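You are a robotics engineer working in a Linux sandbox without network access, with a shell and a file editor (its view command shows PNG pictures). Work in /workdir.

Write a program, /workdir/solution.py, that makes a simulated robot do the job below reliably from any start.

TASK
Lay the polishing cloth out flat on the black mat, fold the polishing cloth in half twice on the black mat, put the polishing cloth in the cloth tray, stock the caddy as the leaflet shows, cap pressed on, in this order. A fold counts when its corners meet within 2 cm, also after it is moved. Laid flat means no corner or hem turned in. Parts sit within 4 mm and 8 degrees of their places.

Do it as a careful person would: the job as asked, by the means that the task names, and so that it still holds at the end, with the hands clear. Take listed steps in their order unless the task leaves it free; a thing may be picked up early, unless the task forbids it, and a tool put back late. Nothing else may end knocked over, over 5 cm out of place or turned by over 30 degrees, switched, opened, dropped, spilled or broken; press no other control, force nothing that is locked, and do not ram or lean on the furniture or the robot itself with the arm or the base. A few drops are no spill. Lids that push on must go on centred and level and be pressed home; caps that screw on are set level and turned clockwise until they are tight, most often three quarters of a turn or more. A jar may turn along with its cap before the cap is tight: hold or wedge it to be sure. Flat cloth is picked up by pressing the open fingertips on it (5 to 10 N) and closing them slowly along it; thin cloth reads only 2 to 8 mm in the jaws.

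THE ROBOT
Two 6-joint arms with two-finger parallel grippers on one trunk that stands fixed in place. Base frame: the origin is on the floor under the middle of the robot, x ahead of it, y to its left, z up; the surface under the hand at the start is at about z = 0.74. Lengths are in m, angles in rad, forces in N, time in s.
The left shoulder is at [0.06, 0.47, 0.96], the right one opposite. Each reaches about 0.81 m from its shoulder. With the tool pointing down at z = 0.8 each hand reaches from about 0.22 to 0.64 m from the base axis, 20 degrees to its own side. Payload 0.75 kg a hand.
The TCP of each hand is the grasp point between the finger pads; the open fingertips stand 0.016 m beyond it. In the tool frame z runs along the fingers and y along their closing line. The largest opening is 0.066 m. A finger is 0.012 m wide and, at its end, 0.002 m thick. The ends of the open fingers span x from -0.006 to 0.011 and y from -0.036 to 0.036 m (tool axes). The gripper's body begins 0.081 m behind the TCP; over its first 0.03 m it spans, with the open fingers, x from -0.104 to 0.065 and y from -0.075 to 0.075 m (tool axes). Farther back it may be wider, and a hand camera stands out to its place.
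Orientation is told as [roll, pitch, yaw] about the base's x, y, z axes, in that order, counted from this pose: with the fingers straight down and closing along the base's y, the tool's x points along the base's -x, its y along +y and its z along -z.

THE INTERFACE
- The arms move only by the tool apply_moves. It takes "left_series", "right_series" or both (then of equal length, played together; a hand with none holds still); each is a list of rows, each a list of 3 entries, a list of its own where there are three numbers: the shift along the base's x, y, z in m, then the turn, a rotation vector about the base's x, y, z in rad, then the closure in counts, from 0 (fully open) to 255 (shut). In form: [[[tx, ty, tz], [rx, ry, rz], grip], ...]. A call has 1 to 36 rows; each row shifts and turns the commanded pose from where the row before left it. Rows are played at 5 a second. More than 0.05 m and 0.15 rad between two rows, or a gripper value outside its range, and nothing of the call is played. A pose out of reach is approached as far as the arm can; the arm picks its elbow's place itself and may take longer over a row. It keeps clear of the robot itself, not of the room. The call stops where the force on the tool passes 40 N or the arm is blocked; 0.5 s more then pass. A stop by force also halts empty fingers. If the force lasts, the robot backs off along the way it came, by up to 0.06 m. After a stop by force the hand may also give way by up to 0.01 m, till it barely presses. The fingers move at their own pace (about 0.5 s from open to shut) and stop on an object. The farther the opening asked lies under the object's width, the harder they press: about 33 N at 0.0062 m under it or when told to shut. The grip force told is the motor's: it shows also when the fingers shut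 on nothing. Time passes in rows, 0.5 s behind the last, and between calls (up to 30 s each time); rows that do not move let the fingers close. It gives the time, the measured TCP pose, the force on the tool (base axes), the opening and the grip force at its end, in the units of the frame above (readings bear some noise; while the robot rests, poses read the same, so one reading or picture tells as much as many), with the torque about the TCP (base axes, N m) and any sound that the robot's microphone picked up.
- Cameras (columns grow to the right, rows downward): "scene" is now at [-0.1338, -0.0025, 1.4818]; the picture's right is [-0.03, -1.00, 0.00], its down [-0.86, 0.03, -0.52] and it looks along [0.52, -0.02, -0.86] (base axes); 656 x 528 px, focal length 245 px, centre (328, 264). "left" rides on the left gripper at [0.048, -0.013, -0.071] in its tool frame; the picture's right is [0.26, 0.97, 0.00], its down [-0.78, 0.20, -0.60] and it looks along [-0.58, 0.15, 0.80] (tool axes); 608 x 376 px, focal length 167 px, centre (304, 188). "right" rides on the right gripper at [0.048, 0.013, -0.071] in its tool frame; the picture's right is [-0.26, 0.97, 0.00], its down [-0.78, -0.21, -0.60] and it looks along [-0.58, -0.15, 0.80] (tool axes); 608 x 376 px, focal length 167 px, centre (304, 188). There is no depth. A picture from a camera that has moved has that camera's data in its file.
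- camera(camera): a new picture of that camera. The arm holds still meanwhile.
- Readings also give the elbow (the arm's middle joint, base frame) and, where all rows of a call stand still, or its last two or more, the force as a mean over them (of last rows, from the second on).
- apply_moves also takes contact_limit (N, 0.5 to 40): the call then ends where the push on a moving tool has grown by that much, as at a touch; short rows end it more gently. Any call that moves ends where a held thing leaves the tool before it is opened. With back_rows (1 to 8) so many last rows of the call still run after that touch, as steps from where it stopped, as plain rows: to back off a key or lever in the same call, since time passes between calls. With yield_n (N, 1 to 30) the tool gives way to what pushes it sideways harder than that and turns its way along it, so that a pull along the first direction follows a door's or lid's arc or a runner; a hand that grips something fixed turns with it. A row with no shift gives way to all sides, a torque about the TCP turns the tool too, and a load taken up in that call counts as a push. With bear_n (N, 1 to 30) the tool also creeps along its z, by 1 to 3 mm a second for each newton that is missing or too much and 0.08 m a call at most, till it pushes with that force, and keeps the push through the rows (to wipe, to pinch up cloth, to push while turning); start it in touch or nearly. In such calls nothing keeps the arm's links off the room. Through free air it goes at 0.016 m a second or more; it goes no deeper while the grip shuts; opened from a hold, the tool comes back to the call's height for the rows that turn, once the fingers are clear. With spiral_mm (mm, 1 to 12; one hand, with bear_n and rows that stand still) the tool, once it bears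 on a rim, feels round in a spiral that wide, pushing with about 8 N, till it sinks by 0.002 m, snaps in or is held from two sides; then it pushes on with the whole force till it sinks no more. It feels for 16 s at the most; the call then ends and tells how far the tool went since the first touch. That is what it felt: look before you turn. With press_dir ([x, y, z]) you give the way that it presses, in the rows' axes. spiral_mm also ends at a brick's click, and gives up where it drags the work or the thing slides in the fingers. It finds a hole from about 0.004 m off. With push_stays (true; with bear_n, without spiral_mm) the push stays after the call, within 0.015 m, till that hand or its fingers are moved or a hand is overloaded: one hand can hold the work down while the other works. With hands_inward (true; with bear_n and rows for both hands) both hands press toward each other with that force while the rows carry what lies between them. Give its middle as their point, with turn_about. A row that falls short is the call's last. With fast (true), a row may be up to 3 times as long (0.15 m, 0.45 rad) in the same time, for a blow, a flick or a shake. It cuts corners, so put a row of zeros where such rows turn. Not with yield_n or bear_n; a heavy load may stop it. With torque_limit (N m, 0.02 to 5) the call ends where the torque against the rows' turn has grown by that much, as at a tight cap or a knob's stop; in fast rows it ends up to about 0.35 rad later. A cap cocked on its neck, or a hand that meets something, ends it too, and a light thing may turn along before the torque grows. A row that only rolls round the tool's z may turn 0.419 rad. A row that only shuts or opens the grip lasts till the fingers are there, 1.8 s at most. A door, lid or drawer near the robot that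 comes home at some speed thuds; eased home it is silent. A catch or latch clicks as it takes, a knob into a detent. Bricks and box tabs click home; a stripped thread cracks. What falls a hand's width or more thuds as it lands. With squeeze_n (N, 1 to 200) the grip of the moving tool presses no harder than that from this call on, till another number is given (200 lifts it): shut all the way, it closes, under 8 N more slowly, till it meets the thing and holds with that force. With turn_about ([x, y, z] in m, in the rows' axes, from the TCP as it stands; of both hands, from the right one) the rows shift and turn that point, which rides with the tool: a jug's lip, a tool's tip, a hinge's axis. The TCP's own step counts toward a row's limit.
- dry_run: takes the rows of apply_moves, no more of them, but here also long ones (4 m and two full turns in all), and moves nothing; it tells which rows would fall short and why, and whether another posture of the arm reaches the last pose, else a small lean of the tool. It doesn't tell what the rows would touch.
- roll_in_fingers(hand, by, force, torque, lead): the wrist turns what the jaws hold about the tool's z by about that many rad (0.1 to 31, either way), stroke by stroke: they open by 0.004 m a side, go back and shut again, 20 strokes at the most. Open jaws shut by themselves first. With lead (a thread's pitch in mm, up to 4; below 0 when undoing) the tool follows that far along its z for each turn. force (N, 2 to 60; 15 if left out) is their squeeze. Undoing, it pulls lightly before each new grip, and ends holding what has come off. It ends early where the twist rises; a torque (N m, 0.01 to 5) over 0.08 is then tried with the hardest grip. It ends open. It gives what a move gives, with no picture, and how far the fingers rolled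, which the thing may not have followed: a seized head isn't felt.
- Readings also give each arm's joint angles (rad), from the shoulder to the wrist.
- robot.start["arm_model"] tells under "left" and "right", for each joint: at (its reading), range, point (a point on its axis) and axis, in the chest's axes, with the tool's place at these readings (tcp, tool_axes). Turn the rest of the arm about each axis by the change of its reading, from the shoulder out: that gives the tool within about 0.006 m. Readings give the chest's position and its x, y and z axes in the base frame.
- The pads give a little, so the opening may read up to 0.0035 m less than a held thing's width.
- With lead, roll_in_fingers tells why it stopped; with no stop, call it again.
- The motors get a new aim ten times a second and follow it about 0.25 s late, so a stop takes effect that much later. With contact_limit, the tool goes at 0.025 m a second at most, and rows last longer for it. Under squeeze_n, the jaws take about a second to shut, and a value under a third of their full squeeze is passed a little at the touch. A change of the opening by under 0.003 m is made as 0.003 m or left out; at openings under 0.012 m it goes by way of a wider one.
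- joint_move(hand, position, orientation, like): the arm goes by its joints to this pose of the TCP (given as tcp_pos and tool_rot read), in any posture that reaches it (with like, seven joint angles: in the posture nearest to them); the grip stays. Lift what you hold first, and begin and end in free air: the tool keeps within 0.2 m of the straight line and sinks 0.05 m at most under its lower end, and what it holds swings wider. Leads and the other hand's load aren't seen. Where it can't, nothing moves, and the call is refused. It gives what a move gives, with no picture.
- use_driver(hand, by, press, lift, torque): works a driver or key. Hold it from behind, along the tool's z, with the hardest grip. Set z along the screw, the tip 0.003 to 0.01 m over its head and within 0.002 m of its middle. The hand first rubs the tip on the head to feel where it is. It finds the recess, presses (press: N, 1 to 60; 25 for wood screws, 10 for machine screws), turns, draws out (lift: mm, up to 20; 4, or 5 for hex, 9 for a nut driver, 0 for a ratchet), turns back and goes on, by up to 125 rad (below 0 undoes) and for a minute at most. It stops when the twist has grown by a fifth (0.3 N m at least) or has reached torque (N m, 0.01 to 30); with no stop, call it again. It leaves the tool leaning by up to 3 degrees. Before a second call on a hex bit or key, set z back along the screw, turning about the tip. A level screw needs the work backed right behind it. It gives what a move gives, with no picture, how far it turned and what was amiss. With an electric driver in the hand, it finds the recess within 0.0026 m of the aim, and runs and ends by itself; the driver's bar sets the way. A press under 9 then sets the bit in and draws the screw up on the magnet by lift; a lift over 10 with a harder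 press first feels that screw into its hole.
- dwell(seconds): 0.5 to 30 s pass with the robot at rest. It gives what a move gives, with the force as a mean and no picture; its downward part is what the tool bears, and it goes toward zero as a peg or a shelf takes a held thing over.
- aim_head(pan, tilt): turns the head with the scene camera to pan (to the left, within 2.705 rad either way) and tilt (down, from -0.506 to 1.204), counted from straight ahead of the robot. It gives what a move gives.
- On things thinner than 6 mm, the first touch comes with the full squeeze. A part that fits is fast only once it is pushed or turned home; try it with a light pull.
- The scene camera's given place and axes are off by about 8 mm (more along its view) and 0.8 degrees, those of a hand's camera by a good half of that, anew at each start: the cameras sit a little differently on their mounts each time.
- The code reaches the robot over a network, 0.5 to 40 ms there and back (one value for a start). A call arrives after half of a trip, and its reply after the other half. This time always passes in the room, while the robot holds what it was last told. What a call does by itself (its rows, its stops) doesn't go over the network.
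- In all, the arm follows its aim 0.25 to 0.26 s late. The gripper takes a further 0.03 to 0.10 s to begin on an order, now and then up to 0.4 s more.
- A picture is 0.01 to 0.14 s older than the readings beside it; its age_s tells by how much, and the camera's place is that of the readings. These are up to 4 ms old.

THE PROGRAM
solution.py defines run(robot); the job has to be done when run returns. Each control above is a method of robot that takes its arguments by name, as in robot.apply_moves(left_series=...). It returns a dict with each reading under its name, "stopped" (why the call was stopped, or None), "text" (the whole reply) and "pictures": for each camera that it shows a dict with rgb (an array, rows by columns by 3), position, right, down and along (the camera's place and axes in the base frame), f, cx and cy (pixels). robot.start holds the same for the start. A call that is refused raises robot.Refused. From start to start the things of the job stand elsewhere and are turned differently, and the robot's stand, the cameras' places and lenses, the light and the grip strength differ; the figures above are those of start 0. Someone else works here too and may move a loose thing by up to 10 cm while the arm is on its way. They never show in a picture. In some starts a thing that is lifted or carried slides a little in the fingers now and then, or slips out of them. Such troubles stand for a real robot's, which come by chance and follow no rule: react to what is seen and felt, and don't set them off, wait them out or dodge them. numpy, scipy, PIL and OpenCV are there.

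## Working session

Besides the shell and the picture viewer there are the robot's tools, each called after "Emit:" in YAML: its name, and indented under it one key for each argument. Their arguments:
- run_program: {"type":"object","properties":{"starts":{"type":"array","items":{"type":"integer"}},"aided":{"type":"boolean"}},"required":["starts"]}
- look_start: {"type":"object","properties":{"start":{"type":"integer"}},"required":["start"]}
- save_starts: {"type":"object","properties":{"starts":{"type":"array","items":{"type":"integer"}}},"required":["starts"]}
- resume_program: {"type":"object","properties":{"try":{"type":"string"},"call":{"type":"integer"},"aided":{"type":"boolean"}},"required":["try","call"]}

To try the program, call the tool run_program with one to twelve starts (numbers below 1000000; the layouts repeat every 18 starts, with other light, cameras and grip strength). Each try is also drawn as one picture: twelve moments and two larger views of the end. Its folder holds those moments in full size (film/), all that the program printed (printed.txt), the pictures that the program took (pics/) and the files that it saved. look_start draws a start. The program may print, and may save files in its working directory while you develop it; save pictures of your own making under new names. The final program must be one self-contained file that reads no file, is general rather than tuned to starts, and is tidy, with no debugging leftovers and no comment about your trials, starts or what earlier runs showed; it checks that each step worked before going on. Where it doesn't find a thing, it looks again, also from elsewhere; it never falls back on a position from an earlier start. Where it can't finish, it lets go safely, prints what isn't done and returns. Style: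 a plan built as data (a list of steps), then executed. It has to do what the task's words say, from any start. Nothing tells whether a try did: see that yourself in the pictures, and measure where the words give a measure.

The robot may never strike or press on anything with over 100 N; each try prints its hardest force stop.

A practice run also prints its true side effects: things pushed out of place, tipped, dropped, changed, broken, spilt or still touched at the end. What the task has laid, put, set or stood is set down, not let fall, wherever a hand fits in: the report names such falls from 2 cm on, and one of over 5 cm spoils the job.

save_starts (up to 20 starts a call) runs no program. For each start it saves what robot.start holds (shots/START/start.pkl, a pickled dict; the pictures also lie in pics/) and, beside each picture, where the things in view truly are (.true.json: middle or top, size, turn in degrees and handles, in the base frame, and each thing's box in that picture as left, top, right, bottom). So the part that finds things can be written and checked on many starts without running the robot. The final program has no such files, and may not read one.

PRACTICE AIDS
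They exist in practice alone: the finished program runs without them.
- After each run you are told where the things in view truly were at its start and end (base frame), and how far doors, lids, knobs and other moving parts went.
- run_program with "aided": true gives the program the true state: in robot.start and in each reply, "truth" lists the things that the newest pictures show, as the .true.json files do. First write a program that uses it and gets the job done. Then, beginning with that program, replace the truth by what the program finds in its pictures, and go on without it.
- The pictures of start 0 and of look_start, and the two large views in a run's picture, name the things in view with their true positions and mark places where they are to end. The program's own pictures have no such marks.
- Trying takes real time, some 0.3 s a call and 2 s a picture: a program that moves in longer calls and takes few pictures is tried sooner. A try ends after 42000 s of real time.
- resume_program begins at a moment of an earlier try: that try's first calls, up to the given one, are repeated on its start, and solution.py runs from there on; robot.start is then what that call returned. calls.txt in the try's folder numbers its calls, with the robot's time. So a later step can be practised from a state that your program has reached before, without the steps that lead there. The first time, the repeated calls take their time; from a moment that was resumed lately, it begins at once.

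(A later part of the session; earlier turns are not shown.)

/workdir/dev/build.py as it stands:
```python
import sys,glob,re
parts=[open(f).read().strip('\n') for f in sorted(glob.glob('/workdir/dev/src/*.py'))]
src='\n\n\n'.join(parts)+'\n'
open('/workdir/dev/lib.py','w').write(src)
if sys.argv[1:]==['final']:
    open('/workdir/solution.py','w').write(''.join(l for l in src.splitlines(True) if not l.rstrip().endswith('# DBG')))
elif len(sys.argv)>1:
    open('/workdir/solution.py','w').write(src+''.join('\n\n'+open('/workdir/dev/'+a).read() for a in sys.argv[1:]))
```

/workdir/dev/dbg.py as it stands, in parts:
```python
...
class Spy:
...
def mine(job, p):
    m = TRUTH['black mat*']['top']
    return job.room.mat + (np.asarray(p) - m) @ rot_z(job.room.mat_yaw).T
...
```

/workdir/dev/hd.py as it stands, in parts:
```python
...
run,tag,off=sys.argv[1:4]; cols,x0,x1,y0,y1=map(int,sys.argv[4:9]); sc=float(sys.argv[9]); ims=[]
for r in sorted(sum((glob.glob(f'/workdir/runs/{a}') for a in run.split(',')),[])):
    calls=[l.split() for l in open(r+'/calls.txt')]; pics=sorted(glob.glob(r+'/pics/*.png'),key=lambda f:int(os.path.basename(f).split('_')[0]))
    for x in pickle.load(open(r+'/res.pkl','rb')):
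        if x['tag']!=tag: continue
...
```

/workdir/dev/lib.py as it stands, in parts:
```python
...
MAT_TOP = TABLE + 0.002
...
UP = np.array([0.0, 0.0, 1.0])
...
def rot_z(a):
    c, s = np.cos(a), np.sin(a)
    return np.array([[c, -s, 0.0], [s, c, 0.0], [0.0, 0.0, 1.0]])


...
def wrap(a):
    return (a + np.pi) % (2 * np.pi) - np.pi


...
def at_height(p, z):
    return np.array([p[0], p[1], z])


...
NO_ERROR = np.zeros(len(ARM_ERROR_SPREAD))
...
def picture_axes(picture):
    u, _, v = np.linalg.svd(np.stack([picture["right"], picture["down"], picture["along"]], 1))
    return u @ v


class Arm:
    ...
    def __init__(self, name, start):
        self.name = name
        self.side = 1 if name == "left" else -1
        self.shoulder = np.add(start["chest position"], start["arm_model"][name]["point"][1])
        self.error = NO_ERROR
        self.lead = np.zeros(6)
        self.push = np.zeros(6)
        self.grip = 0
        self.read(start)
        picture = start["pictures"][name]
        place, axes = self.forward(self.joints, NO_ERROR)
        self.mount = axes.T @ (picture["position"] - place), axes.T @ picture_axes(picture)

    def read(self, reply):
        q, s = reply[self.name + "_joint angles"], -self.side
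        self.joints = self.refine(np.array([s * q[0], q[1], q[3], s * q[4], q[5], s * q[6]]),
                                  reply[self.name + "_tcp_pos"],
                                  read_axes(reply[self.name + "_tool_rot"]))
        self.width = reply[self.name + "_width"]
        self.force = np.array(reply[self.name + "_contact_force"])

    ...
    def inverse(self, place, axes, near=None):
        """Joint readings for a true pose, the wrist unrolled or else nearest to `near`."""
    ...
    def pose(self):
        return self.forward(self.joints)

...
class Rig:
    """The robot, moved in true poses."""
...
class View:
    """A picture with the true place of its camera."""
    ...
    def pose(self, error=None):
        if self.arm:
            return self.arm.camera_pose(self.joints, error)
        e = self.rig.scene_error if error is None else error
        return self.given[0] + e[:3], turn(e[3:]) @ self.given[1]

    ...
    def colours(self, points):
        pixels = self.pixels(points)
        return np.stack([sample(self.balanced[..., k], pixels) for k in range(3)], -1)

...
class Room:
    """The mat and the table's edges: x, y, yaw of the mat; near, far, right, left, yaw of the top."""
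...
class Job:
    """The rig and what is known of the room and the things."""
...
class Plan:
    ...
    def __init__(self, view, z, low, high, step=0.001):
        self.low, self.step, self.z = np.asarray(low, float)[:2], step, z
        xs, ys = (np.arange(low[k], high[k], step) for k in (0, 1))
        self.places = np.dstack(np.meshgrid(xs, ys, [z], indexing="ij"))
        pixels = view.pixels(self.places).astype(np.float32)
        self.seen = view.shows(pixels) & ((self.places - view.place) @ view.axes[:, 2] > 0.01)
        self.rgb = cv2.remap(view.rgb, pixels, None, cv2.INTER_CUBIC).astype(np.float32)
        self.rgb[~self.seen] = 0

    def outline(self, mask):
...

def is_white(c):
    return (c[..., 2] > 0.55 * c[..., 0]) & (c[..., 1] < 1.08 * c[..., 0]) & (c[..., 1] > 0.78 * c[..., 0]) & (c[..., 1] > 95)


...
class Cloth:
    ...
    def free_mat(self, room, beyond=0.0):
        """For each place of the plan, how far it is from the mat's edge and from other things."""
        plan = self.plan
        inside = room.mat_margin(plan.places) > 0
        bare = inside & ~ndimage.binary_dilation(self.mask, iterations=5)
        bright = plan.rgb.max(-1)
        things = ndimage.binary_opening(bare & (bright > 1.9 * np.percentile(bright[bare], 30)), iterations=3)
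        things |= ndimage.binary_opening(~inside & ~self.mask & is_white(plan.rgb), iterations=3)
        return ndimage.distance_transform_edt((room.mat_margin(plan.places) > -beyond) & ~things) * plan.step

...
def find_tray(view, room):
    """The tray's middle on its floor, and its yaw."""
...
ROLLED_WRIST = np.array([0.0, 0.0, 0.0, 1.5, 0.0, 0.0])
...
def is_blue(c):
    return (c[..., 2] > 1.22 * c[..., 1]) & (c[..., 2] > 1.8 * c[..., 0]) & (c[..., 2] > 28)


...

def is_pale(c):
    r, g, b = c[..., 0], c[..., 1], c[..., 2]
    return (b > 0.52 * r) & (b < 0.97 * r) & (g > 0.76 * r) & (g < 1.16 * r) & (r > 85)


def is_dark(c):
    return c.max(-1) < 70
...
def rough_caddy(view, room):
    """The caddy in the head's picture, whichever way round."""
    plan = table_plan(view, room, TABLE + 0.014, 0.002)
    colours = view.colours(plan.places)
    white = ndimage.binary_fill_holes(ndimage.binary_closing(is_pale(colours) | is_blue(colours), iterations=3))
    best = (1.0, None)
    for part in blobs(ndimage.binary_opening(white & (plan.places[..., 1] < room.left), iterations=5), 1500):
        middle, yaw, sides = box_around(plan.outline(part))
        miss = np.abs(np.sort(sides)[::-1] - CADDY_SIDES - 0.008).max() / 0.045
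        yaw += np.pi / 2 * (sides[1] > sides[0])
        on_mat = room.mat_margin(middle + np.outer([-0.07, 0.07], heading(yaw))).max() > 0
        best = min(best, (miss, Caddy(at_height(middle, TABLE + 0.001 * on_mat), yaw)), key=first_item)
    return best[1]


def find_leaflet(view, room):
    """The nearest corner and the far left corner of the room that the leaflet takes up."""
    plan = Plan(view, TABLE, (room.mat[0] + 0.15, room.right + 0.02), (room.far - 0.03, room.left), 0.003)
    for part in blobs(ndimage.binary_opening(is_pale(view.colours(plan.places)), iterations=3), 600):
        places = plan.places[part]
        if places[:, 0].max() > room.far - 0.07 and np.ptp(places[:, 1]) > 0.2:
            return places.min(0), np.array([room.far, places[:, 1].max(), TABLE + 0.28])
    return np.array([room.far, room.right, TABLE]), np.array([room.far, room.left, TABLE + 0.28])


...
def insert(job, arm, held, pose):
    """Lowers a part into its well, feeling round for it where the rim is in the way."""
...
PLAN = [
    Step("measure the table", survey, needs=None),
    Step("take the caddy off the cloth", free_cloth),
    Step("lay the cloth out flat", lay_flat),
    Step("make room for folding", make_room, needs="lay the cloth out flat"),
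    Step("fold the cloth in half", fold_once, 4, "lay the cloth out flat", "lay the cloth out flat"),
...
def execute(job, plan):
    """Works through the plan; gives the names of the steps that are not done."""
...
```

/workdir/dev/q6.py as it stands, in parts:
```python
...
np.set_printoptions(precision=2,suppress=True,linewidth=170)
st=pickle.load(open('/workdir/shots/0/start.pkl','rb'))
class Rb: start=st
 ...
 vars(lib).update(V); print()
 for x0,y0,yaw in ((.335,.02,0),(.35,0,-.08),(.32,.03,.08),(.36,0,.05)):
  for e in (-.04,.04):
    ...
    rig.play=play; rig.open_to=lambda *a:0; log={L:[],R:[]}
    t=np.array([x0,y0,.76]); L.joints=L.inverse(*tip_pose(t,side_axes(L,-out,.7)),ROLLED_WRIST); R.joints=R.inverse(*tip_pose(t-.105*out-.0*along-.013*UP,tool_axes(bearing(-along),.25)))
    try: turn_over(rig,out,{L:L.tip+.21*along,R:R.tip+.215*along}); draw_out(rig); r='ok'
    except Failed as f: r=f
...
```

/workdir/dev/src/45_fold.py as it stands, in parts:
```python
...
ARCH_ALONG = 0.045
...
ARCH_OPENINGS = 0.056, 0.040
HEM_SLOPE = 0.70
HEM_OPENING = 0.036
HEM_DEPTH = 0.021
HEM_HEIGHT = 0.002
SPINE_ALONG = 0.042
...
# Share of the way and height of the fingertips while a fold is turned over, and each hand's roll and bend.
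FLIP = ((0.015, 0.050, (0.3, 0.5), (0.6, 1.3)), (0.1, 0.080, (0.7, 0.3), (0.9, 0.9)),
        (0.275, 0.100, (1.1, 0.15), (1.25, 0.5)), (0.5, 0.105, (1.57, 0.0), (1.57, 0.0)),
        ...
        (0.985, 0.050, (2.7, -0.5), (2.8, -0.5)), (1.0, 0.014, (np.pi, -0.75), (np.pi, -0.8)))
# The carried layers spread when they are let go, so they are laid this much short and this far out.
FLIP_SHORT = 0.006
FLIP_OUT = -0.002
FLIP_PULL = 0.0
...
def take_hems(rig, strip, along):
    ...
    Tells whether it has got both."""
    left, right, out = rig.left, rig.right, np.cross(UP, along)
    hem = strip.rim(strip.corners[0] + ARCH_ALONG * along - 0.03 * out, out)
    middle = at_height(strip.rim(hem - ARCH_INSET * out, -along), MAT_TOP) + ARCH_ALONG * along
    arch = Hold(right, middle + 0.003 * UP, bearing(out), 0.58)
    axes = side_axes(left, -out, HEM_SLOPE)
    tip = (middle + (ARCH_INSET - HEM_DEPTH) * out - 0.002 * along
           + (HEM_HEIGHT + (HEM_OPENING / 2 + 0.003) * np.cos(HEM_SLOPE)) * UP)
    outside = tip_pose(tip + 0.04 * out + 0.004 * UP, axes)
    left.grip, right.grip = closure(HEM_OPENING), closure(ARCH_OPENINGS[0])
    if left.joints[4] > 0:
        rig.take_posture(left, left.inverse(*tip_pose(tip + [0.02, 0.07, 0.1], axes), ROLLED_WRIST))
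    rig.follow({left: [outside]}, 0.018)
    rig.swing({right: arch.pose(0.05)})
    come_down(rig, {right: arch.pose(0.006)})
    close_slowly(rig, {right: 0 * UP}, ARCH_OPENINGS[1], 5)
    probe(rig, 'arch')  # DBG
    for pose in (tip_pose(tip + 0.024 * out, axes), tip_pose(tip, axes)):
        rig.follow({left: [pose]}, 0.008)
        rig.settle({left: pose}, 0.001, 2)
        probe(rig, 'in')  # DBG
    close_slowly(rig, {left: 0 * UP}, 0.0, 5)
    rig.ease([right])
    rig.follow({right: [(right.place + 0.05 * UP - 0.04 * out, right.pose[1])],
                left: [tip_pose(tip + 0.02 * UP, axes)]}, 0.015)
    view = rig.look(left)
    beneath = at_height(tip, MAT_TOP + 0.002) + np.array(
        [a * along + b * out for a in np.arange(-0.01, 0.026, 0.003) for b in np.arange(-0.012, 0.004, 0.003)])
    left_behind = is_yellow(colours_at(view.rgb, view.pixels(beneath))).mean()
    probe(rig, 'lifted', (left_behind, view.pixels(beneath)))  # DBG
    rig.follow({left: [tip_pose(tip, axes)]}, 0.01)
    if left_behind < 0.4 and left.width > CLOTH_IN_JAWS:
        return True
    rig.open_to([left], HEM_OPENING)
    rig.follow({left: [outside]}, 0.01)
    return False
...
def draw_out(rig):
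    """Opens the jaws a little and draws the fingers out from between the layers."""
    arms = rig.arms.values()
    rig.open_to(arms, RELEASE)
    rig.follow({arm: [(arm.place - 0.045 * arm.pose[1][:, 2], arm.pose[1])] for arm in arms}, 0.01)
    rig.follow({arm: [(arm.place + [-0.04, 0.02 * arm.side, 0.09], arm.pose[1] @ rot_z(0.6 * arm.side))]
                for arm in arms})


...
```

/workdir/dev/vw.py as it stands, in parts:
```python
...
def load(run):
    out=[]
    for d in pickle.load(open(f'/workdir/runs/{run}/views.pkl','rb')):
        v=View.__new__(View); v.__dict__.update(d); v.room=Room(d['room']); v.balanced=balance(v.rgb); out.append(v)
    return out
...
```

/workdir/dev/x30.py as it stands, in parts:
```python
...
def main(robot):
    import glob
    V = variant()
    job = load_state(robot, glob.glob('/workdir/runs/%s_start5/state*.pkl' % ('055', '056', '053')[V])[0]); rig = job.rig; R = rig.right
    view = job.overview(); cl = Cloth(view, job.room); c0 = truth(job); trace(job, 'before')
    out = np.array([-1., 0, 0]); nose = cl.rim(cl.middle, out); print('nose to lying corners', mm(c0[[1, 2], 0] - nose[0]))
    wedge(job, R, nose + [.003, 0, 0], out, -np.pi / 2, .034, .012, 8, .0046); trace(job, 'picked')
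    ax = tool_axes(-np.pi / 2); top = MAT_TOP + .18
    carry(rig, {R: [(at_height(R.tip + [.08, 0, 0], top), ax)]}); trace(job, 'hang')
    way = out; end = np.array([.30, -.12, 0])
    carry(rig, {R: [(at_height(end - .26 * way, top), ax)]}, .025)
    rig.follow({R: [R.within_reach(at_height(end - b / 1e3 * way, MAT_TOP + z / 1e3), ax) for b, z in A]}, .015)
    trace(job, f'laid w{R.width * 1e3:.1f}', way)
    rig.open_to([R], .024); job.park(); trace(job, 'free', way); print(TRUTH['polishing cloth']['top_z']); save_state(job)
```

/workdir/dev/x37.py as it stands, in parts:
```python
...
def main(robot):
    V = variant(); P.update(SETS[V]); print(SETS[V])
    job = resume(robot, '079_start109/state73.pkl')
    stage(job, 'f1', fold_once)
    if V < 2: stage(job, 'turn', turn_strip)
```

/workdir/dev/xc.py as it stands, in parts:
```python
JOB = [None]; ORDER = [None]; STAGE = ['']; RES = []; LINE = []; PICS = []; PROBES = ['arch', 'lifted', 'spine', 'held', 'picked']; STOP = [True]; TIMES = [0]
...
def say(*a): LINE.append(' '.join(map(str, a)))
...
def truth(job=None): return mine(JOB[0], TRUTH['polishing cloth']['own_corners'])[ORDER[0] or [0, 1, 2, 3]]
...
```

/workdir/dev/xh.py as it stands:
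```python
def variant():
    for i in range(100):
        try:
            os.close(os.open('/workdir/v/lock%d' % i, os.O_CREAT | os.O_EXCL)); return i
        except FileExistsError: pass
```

```bash
cd /workdir; python3 - <<'E'
import re
p='dev/src/30_see.py'; s=open(p).read()
s=s.replace('''def is_white(c):
    return (c[..., 2] > 0.55 * c[..., 0]) & (c[..., 1] < 1.08 * c[..., 0]) & (c[..., 1] > 0.78 * c[..., 0]) & (c[..., 1] > 95)
''','''def is_pale(c):
    r, g, b = c[..., 0], c[..., 1], c[..., 2]
    return (b > 0.52 * r) & (b < 0.97 * r) & (g > 0.76 * r) & (g < 1.16 * r) & (r > 85)
''')
s=s.replace('''        self.rgb = cv2.remap(view.rgb, pixels, None, cv2.INTER_CUBIC).astype(np.float32)
        self.rgb[~self.seen] = 0
''','''        self.rgb, self.balanced = (cv2.remap(image, pixels, None, cv2.INTER_CUBIC).astype(np.float32) * seen[..., None]
                                   for image in (view.rgb, view.balanced))
''').replace("self.seen = view.shows","seen = view.shows")
s=s.replace("is_white(plan.rgb)","is_pale(plan.balanced)")
open(p,'w').write(s)
p='dev/src/50_things.py'; s=open(p).read()
s=s.replace('''def is_pale(c):
    r, g, b = c[..., 0], c[..., 1], c[..., 2]
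    return (b > 0.52 * r) & (b < 0.97 * r) & (g > 0.76 * r) & (g < 1.16 * r) & (r > 85)


''','')
s=s.replace('''    colours = view.colours(plan.places)
    white = ndimage.binary_fill_holes(ndimage.binary_closing(is_pale(colours) | is_blue(colours), iterations=3))''','''    white = ndimage.binary_fill_holes(ndimage.binary_closing(is_pale(plan.balanced) | is_blue(plan.balanced), iterations=3))''')
s=s.replace("is_pale(view.colours(plan.places))","is_pale(plan.balanced)")
open(p,'w').write(s)
E
grep -n "\.seen" dev/src/*.py; python3 dev/build.py; cat > dev/so.py <<'E'
# offline scene views of runs
import sys,glob,os,json,pickle; sys.path.insert(0,'/workdir/dev')
import lib
from lib import *
np.set_printoptions(precision=3,suppress=True,linewidth=190)
lib.probe=lib.report=lambda *a:0; lib.note=lambda *a:0
def runs(pat): return sorted(sum((glob.glob(f'/workdir/runs/{a}') for a in pat.split(',')),[]))
class Run:
    def __init__(s,r):
        s.r=r; s.name=r.split('/')[-1].replace('start',''); st=sorted(glob.glob(r+'/state*.pkl'),key=lambda f:int(f.split('state')[-1][:-4]))
        s.ok=bool(st)
        if not st: return
        room,se,arms,s.truth,_=pickle.load(open(st[-1],'rb'))
        class Rb: start=pickle.load(open('/workdir/shots/0/start.pkl','rb'))
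        s.rig=Rig(Rb); s.rig.scene_error=se; s.room=Room(room)
        for h,a in s.rig.arms.items(): a.error,a.mount=arms[h][:2]
        s.pics=sorted(glob.glob(r+'/pics/*.png'),key=lambda f:int(os.path.basename(f).split('_')[0]))
        s.scenes=[f for f in s.pics if 'scene' in f and int(os.path.basename(f).split('_')[0])>5]
        s.calls=[l.split() for l in open(r+'/calls.txt') if l.split() and l.split()[0].isdigit()]
        s.res=pickle.load(open(r+'/res.pkl','rb')) if os.path.exists(r+'/res.pkl') else []
    def view(s,f):
        j=json.load(open(f[:-4]+'.json')); j['rgb']=cv2.imread(f)[...,::-1].copy(); name=f[:-4].split('_')[-1]; arm=s.rig.arms.get(name)
        if arm:
            axes=picture_axes(j)@arm.mount[1].T; e,arm.error=arm.error,NO_ERROR
            qs=[arm.inverse(j['position']-axes@arm.mount[0],axes,n) for n in (None,ROLLED_WRIST)]; arm.error=e
            arm.joints=[q for q in (qs[::-1] if getattr(s,'rolled',0) else qs) if q is not None][0]
        return View(s.rig,arm,j)
    def at(s,rec,off=0): return s.pics[len(s.pics)-1-sum(1 for c in s.calls if c[3].startswith('camera') and int(c[0])>rec['call'])+off]
    def mine(s,p): return s.room.mat+(np.asarray(p)-s.truth['black mat*']['top'])@rot_z(s.room.mat_yaw).T
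E
cat > dev/p7.py <<'E'
from so import *
out=[]
for r in map(Run,runs('079_*,084_*,087_*,088_*,09[5789]_*,10[34]_*')):
    if not r.ok or 'cloth tray' not in r.truth: continue
    for f in (r.scenes[0],r.scenes[-1]):
        v=r.view(f)
        try: t,yaw=find_tray(v,r.room); out.append(np.r_[(t-r.mine(r.truth['cloth tray']['centre']))[:2]*1e3,np.degrees(wrap(4*(yaw-np.radians(r.truth['cloth tray']['yaw'])))/4)])
        except Failed: print(r.name,f[-13:],'no tray')
    if rough_caddy(v,r.room) is None: print(r.name,'no caddy')
out=np.array(out); print(len(out),out.mean(0),out.std(0),abs(out).max(0))
E
cd dev; time python3 p7.py
```

```text
079_109 200_scene.png no tray
087_180 no caddy
087_186 no caddy
087_188 no caddy
095_278 no caddy
095_282 no caddy
095_285 no caddy
097_298 277_scene.png no tray
099_331 295_scene.png no tray
103_342 no caddy
103_344 no caddy
103_346 no caddy
103_347 no caddy
103_349 no caddy
103_350 no caddy
103_352 no caddy
103_359 no caddy
187 [-1.291  3.079 -0.024] [1.889 0.872 0.592] [13.034  5.077  3.   ]
real	0m8.464s
user	0m8.307s
sys	0m0.421s
```

```bash
cd /workdir/dev; cat src/60_stock.py | sed -n 1,130p; cat > p8.py <<'E'
from so import *
ims=[]
for n,k in (('079_start109',-1),('097_start298',-1),('099_start331',-1),('095_start278',-1),('095_start282',-1),('095_start285',-1),('103_start344',-1),('103_start347',-1)):
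    r=Run(runs(n)[0]); im=cv2.imread(r.scenes[k])[150:330,190:530]; im=cv2.resize(im,None,fx=1.85,fy=1.85,interpolation=cv2.INTER_CUBIC); cv2.putText(im,n,(4,14),0,.5,(0,0,255),1); ims.append(im)
ims.append(ims[0]*0)
cv2.imwrite('../v/a.png',np.vstack([np.hstack(ims[i:i+3]) for i in (0,3,6)]))
E
python3 p8.py
```

```text
# ---------------------------------------------------------------- stocking the caddy

# Where the hands look for a thing that the head does not see.
LOOKOUTS = (("right", 0.58, -0.42), ("right", 0.42, -0.52), ("right", 0.42, -0.12), ("left", 0.48, 0.08),
            ("left", 0.52, 0.33), ("right", 0.72, -0.42))
CAP_FORCES = 12.0, 21.0, 30.0


def floor_at(job, point):
    tray, yaw = job.tray
    if np.abs((point - tray) @ rot_z(yaw))[:2].max() < TRAY_SIDE / 2 - 0.005:
        return TRAY_FLOOR
    return MAT_TOP if job.room.mat_margin(point) > 0 else TABLE


def spot_part(job, view, kind, near=None):
    """A loose part in a picture: anywhere on the table, or else near a place."""
    room = job.room

    def allowed(point):
        if near is not None:
            return apart(point, near) < 0.03
        return (room.near < point[0] < room.far and room.right < point[1] < room.left
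                and box_gaps(point[None], *job.leaflet)[0] > 0
                and all(apart(point, job.caddy.seat(done).foot) > 0.03 for done in job.stocked))

    return find_part(view, kind, lambda point: floor_at(job, point), allowed)


def look_at(job, arm, point, yaw, height=CLEAR_HEIGHT):
    """A picture of a point, taken between the open fingers with their tips at this height."""
    arm.grip = 0
    for lean in np.arange(0.0, 0.9, 0.1):
        axes = turn(lean * np.cross(heading(arm.outward(point)), UP)) @ tool_axes(yaw)
        ray = axes @ [-0.25, 0.0, 1.0]
        camera = point + ray * (height + (axes @ (arm.mount[0] - FINGERTIP))[2] - point[2]) / ray[2]
        pose = camera - axes @ arm.mount[0], axes
        if arm.strain(pose) < 1.2:
            return job.look_from(arm, pose)
    raise Failed(f"a place is out of the {arm.name} arm's reach")


def take_stock(job):
    """Finds the tray, the leaflet, the loose parts and roughly the caddy in the head's picture."""
    view = job.overview()
    job.tray, job.leaflet = find_tray(view, job.room), find_leaflet(view, job.room)
    loose = {kind: spot_part(job, view, kind) for kind in KINDS if kind not in job.stocked}
    job.parts = {kind: part for kind, part in loose.items() if part}
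    return rough_caddy(view, job.room)


def measure_caddy(job, rough, kind):
    """Measures the caddy with the left hand's camera, a part's well best, and gives the picture."""
    arm = job.rig.left
    for guess, spin in itertools.product([caddy for caddy in (rough, job.caddy) if caddy], (0.0, 0.6, -0.6)):
        outward = arm.outward(guess.middle)
        yaw = outward + wrap(2 * (guess.yaw + np.pi / 2 - outward)) / 2 + spin
        view = look_at(job, arm, guess.middle + WELL_RIM * UP, yaw)
        caddy, score = fit_caddy(view, guess, job.stocked, BOTTLE if kind is CAP else kind)
        probe_caddy(job, view, caddy, score)  # DBG
        if score > 0.45:
            job.caddy = caddy
            job.parts.update({done: caddy.seat(done) for done in job.stocked})
            return view
    raise Failed("the caddy is not in view")


def is_seated(job, kind):
    view = measure_caddy(job, take_stock(job), kind)
    seat = job.caddy.seat(kind)
    seen = find_part(view, kind, lambda _: seat.foot[2], lambda point: apart(point, seat.foot) < 0.02, False)
    probe_seat(job, view, seat, seen)  # DBG
    return seen is not None and apart(seen.foot, seat.foot) < 0.0045


def search(job, kind):
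    for hand, x, y in LOOKOUTS:
        arm, point = job.rig.arms[hand], np.array([x, y, TABLE])
        if part := spot_part(job, look_at(job, arm, point, arm.outward(point), TABLE + 0.2), kind):
            return part
    raise Failed(f"the {kind.name} is not in view")


def reversed_part(part):
    return Part(part.kind, part.at(part.kind.height), -part.axis)


def find_open_end(job, cap):
    """Looks at a lying cap from both ends, and gives it with its foot at the open one."""
    arm, evidence = job.rig.left, 0.0
    for way in (-1, 1):
        yaw = arm.outward(cap.foot)
        axes = tool_axes(yaw + 0.75 * wrap(bearing(-way * cap.axis) - yaw))
        middle = cap.at(CAP.height / 2)
        view = job.look_from(arm, arm.within_reach(at_height(middle + 0.05 * way * cap.axis, TABLE + 0.045), axes))
        seen = spot_part(job, view, CAP, middle)
        if seen is None or seen.upright:
            raise Failed("the cap is not where it was")
        cap = seen if seen.axis @ cap.axis > 0 else reversed_part(seen)
        evidence += hollowness(view, cap)
        probe_cap(job, view, cap, evidence)  # DBG
    if abs(evidence) < 0.12:
        raise Failed("the cap's open end is not in view")
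    return cap if evidence > 0 else reversed_part(cap)


def pick(job, move):
    """Looks at the part from just above, grips it, and gives its place in the tool's frame;
    None where it needs a new plan."""
    rig, arm, part = job.rig, move.arm, move.part
    kind, grip = part.kind, part.at(part.kind.grip_height)
    top = part.at(kind.height)[2] if part.upright else grip[2] + kind.radius
    arm.grip = closure(opening_for(kind))
    view = job.look_from(arm, raised(move.pick, min(top, grip[2] + 0.04) + 0.03))
    seen = spot_part(job, view, kind, grip)
    probe_seen(job, view, kind, seen)  # DBG
    if seen is None:
        raise Failed(f"the {kind.name} is not where it was")
    job.parts[kind] = seen = reversed_part(seen) if kind is CAP and seen.axis @ part.axis < -0.5 else seen
    if apart(seen.at(kind.grip_height), grip) > 0.008 or seen.axis @ part.axis < np.cos(0.2):
        return None
    axes = turn(np.cross(part.axis, seen.axis)) @ move.pick[1]
    pose = seen.at(kind.grip_height) - axes @ GRIP_POINT, axes
    if rig.follow({arm: [(pose[0] + 0.015 * UP, axes), pose]}, 0.012):
        raise Failed("a hand struck something")
    rig.settle({arm: pose}, 0.001, 3)
    rig.stand({arm: [255] * 8}, squeeze_n=kind.squeeze)
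    place, axes = arm.pose
    axis = seen.axis @ axes
    by_ends = abs(axis[1]) > 0.7
```

View /workdir/v/a.png

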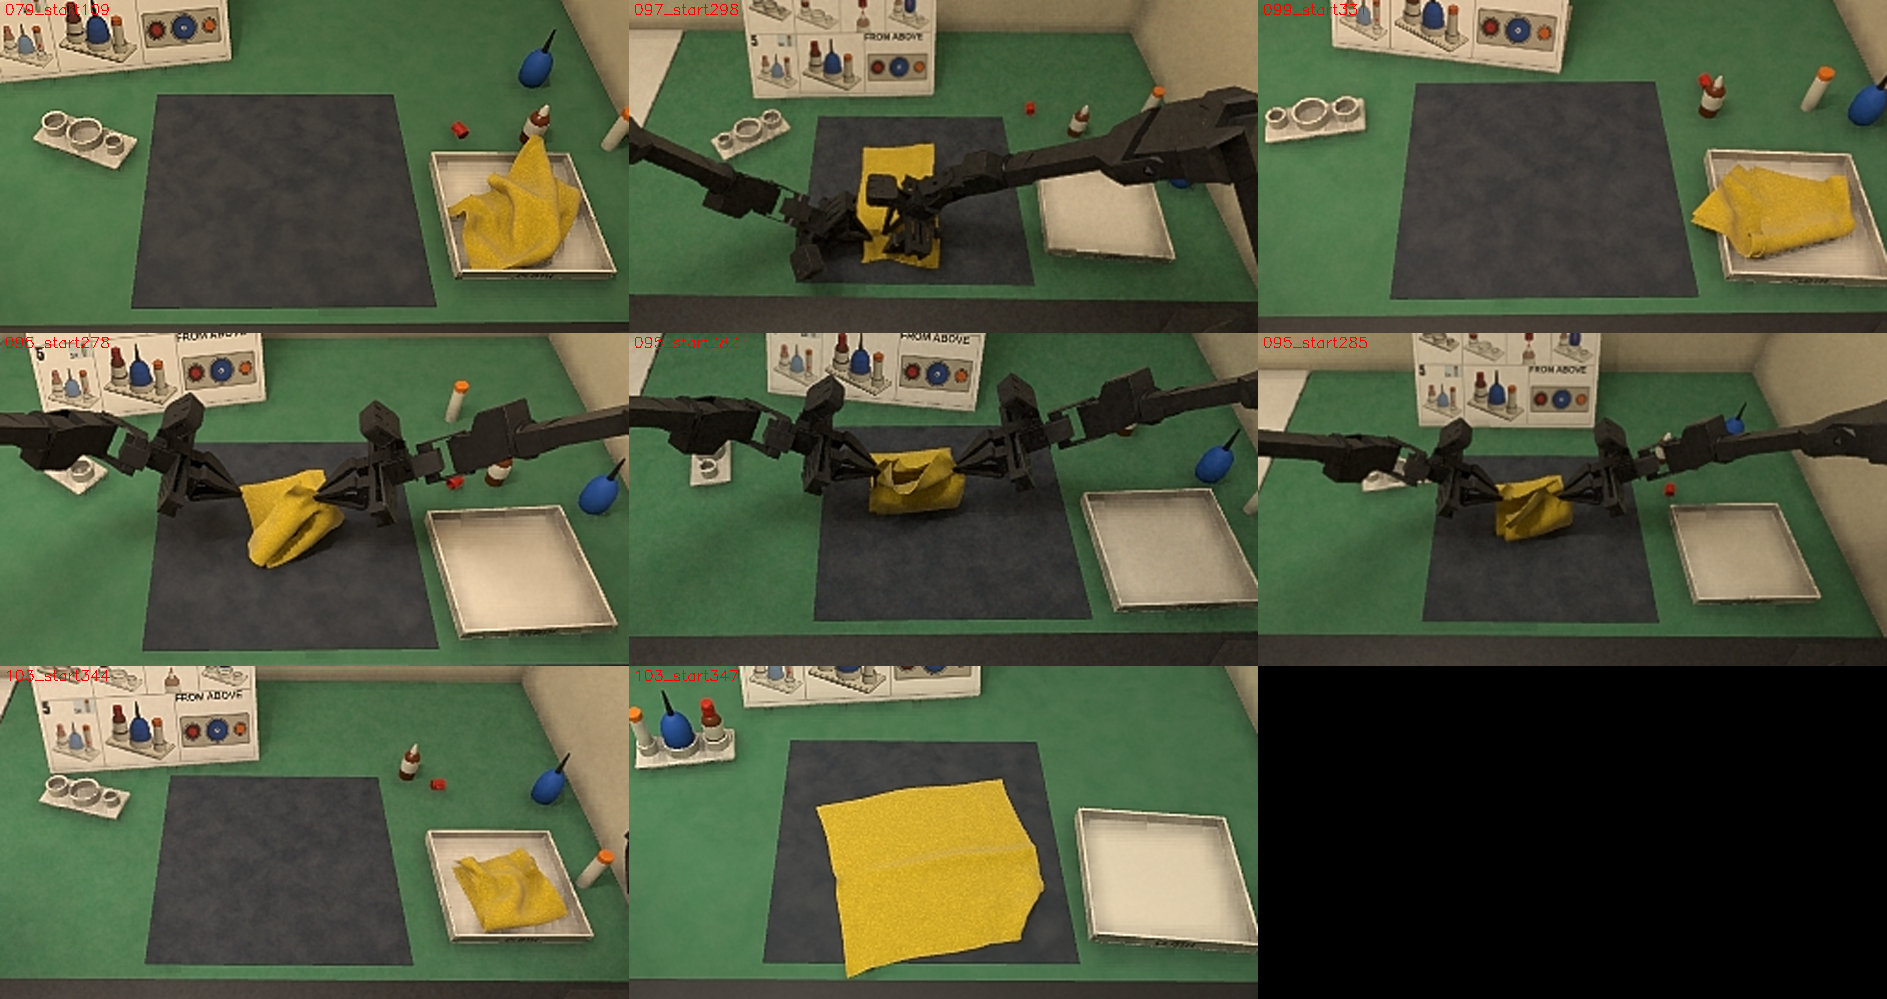

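```bash
cd /workdir; python3 - <<'E'
p='dev/src/45_fold.py'; s=open(p).read()
a=s.index("FLIP = (("); b=s.index("# The carried layers spread")
s=s[:a]+'''FLIP = ((0.06, 0.032, (0.3, 0.55), (0.6, 1.3)), (0.16, 0.058, (0.75, 0.35), (0.95, 0.85)),
        (0.28, 0.080, (1.2, 0.15), (1.3, 0.45)), (0.45, 0.090, (1.65, -0.03), (1.65, -0.03)),
        (0.64, 0.080, (2.0, -0.2), (2.0, -0.2)), (0.79, 0.062, (2.3, -0.4), (2.3, -0.4)),
        (0.91, 0.040, (2.7, -0.6), (2.75, -0.6)), (1.0, 0.016, (np.pi, -0.75), (np.pi, -0.8)))
'''+s[b:]
s=s.replace("FLIP_SHORT = 0.006","FLIP_SHORT = -0.005").replace("FLIP_OUT = -0.002","FLIP_OUT = 0.002")
s=s.replace("HEM_SLOPE = 0.70","HEM_SLOPE = 0.60").replace("HEM_OPENING = 0.036","HEM_OPENING = 0.032").replace("HEM_DEPTH = 0.021","HEM_DEPTH = 0.028")
s=s.replace("tip + 0.04 * out + 0.004 * UP","tip + (HEM_DEPTH + 0.019) * out + 0.004 * UP").replace("tip + 0.024 * out","tip + HEM_DEPTH * out")
s=s.replace("""    beneath = at_height(tip, MAT_TOP + 0.002) + np.array(
        [a * along + b * out for a in np.arange(-0.01, 0.026, 0.003) for b in np.arange(-0.012, 0.004, 0.003)])""","""    beneath = at_height(middle, MAT_TOP + 0.002) + np.array(
        [a * along + b * out for a in np.arange(-0.012, 0.024, 0.003) for b in np.arange(0.001, 0.017, 0.003)])""")
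s=s.replace("arm.place - 0.045 * arm.pose[1][:, 2]","arm.place - 0.05 * arm.pose[1][:, 2]")
open(p,'w').write(s)
E
cat > dev/x46.py <<'E'
VARS = [dict(), dict(ARCH_ALONG=0.037, ARCH_OPENINGS=(0.050, 0.035), SPINE_ALONG=0.035)]
def main(robot):
    V = variant() % len(VARS); globals().update(VARS[V]); say('V%d' % V); PICS.extend(['held', 'in']); STOP[0] = True
    try:
        job = JOB[0] = Job(Spy(robot)); undone = execute(job, PLAN[:8]); say(undone)
    except SystemError: pass
    finally: print(' | '.join(LINE))
E
sed -i "s/^    note('on cloth?'.*\n//" dev/src/65_caddy.py; sed -i "/note('on cloth?'/d" dev/src/65_caddy.py
python3 dev/build.py dbg.py xh.py xc.py x46.py; rm -f v/lock*; sed -i 's/side_axes(L,-out,.7)/side_axes(L,-out,lib.HEM_SLOPE)/; s/L.tip+.21\*along/L.tip+.235*along/; s/R.tip+.215\*along/R.tip+.24*along/; s/(.335,.02,0),(.35,0,-.08),(.32,.03,.08),(.36,0,.05)/(.327,.012,0),(.34,0,-.08),(.315,.02,.08)/' dev/q6.py; python3 dev/q6.py x46.py | head -7
```

```text
0.327 0.012 0 -0.04 ok step 0.22 low 0.016 [ 1.01  0.99 -1.25 -2.88] [ 1.9   2.13 -0.55  0.88] step 0.21 low 0.019 [ 0.97  0.34  0.77 -2.82] [ 1.8   2.12  1.54 -0.12]
0.327 0.012 0 0.04 ok step 0.22 low 0.016 [ 0.97  0.91 -1.33 -2.87] [ 1.9   2.09 -0.63  0.96] step 0.21 low 0.019 [ 0.97  0.26  0.69 -2.74] [ 1.8   2.04  1.46 -0.04]
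0.34 0 -0.08 -0.04 ok step 0.16 low 0.016 [ 0.84  1.12 -1.26 -2.79] [ 1.78  2.15 -0.53  0.74] step 0.21 low 0.019 [ 1.13  0.35  0.73 -2.85] [ 1.88  2.19  1.51 -0.17]
0.34 0 -0.08 0.04 ok step 0.16 low 0.016 [ 0.84  1.04 -1.34 -2.71] [ 1.78  2.07 -0.61  0.82] step 0.21 low 0.019 [ 1.13  0.27  0.65 -2.77] [ 1.88  2.11  1.43 -0.09]
0.315 0.02 0.08 -0.04 ok step 0.22 low 0.016 [ 1.2   0.85 -1.25 -2.86] [ 2.   2.1 -0.5  1. ] step 0.21 low 0.019 [ 0.79  0.32  0.8  -2.78] [ 1.71  2.04  1.57 -0.06]
0.315 0.02 0.08 0.04 ok step 0.22 low 0.016 [ 1.13  0.77 -1.33 -2.9 ] [ 2.    2.08 -0.59  1.08] step 0.21 low 0.019 [ 0.79  0.24  0.72 -2.7 ] [1.71 1.96 1.49 0.02]
```

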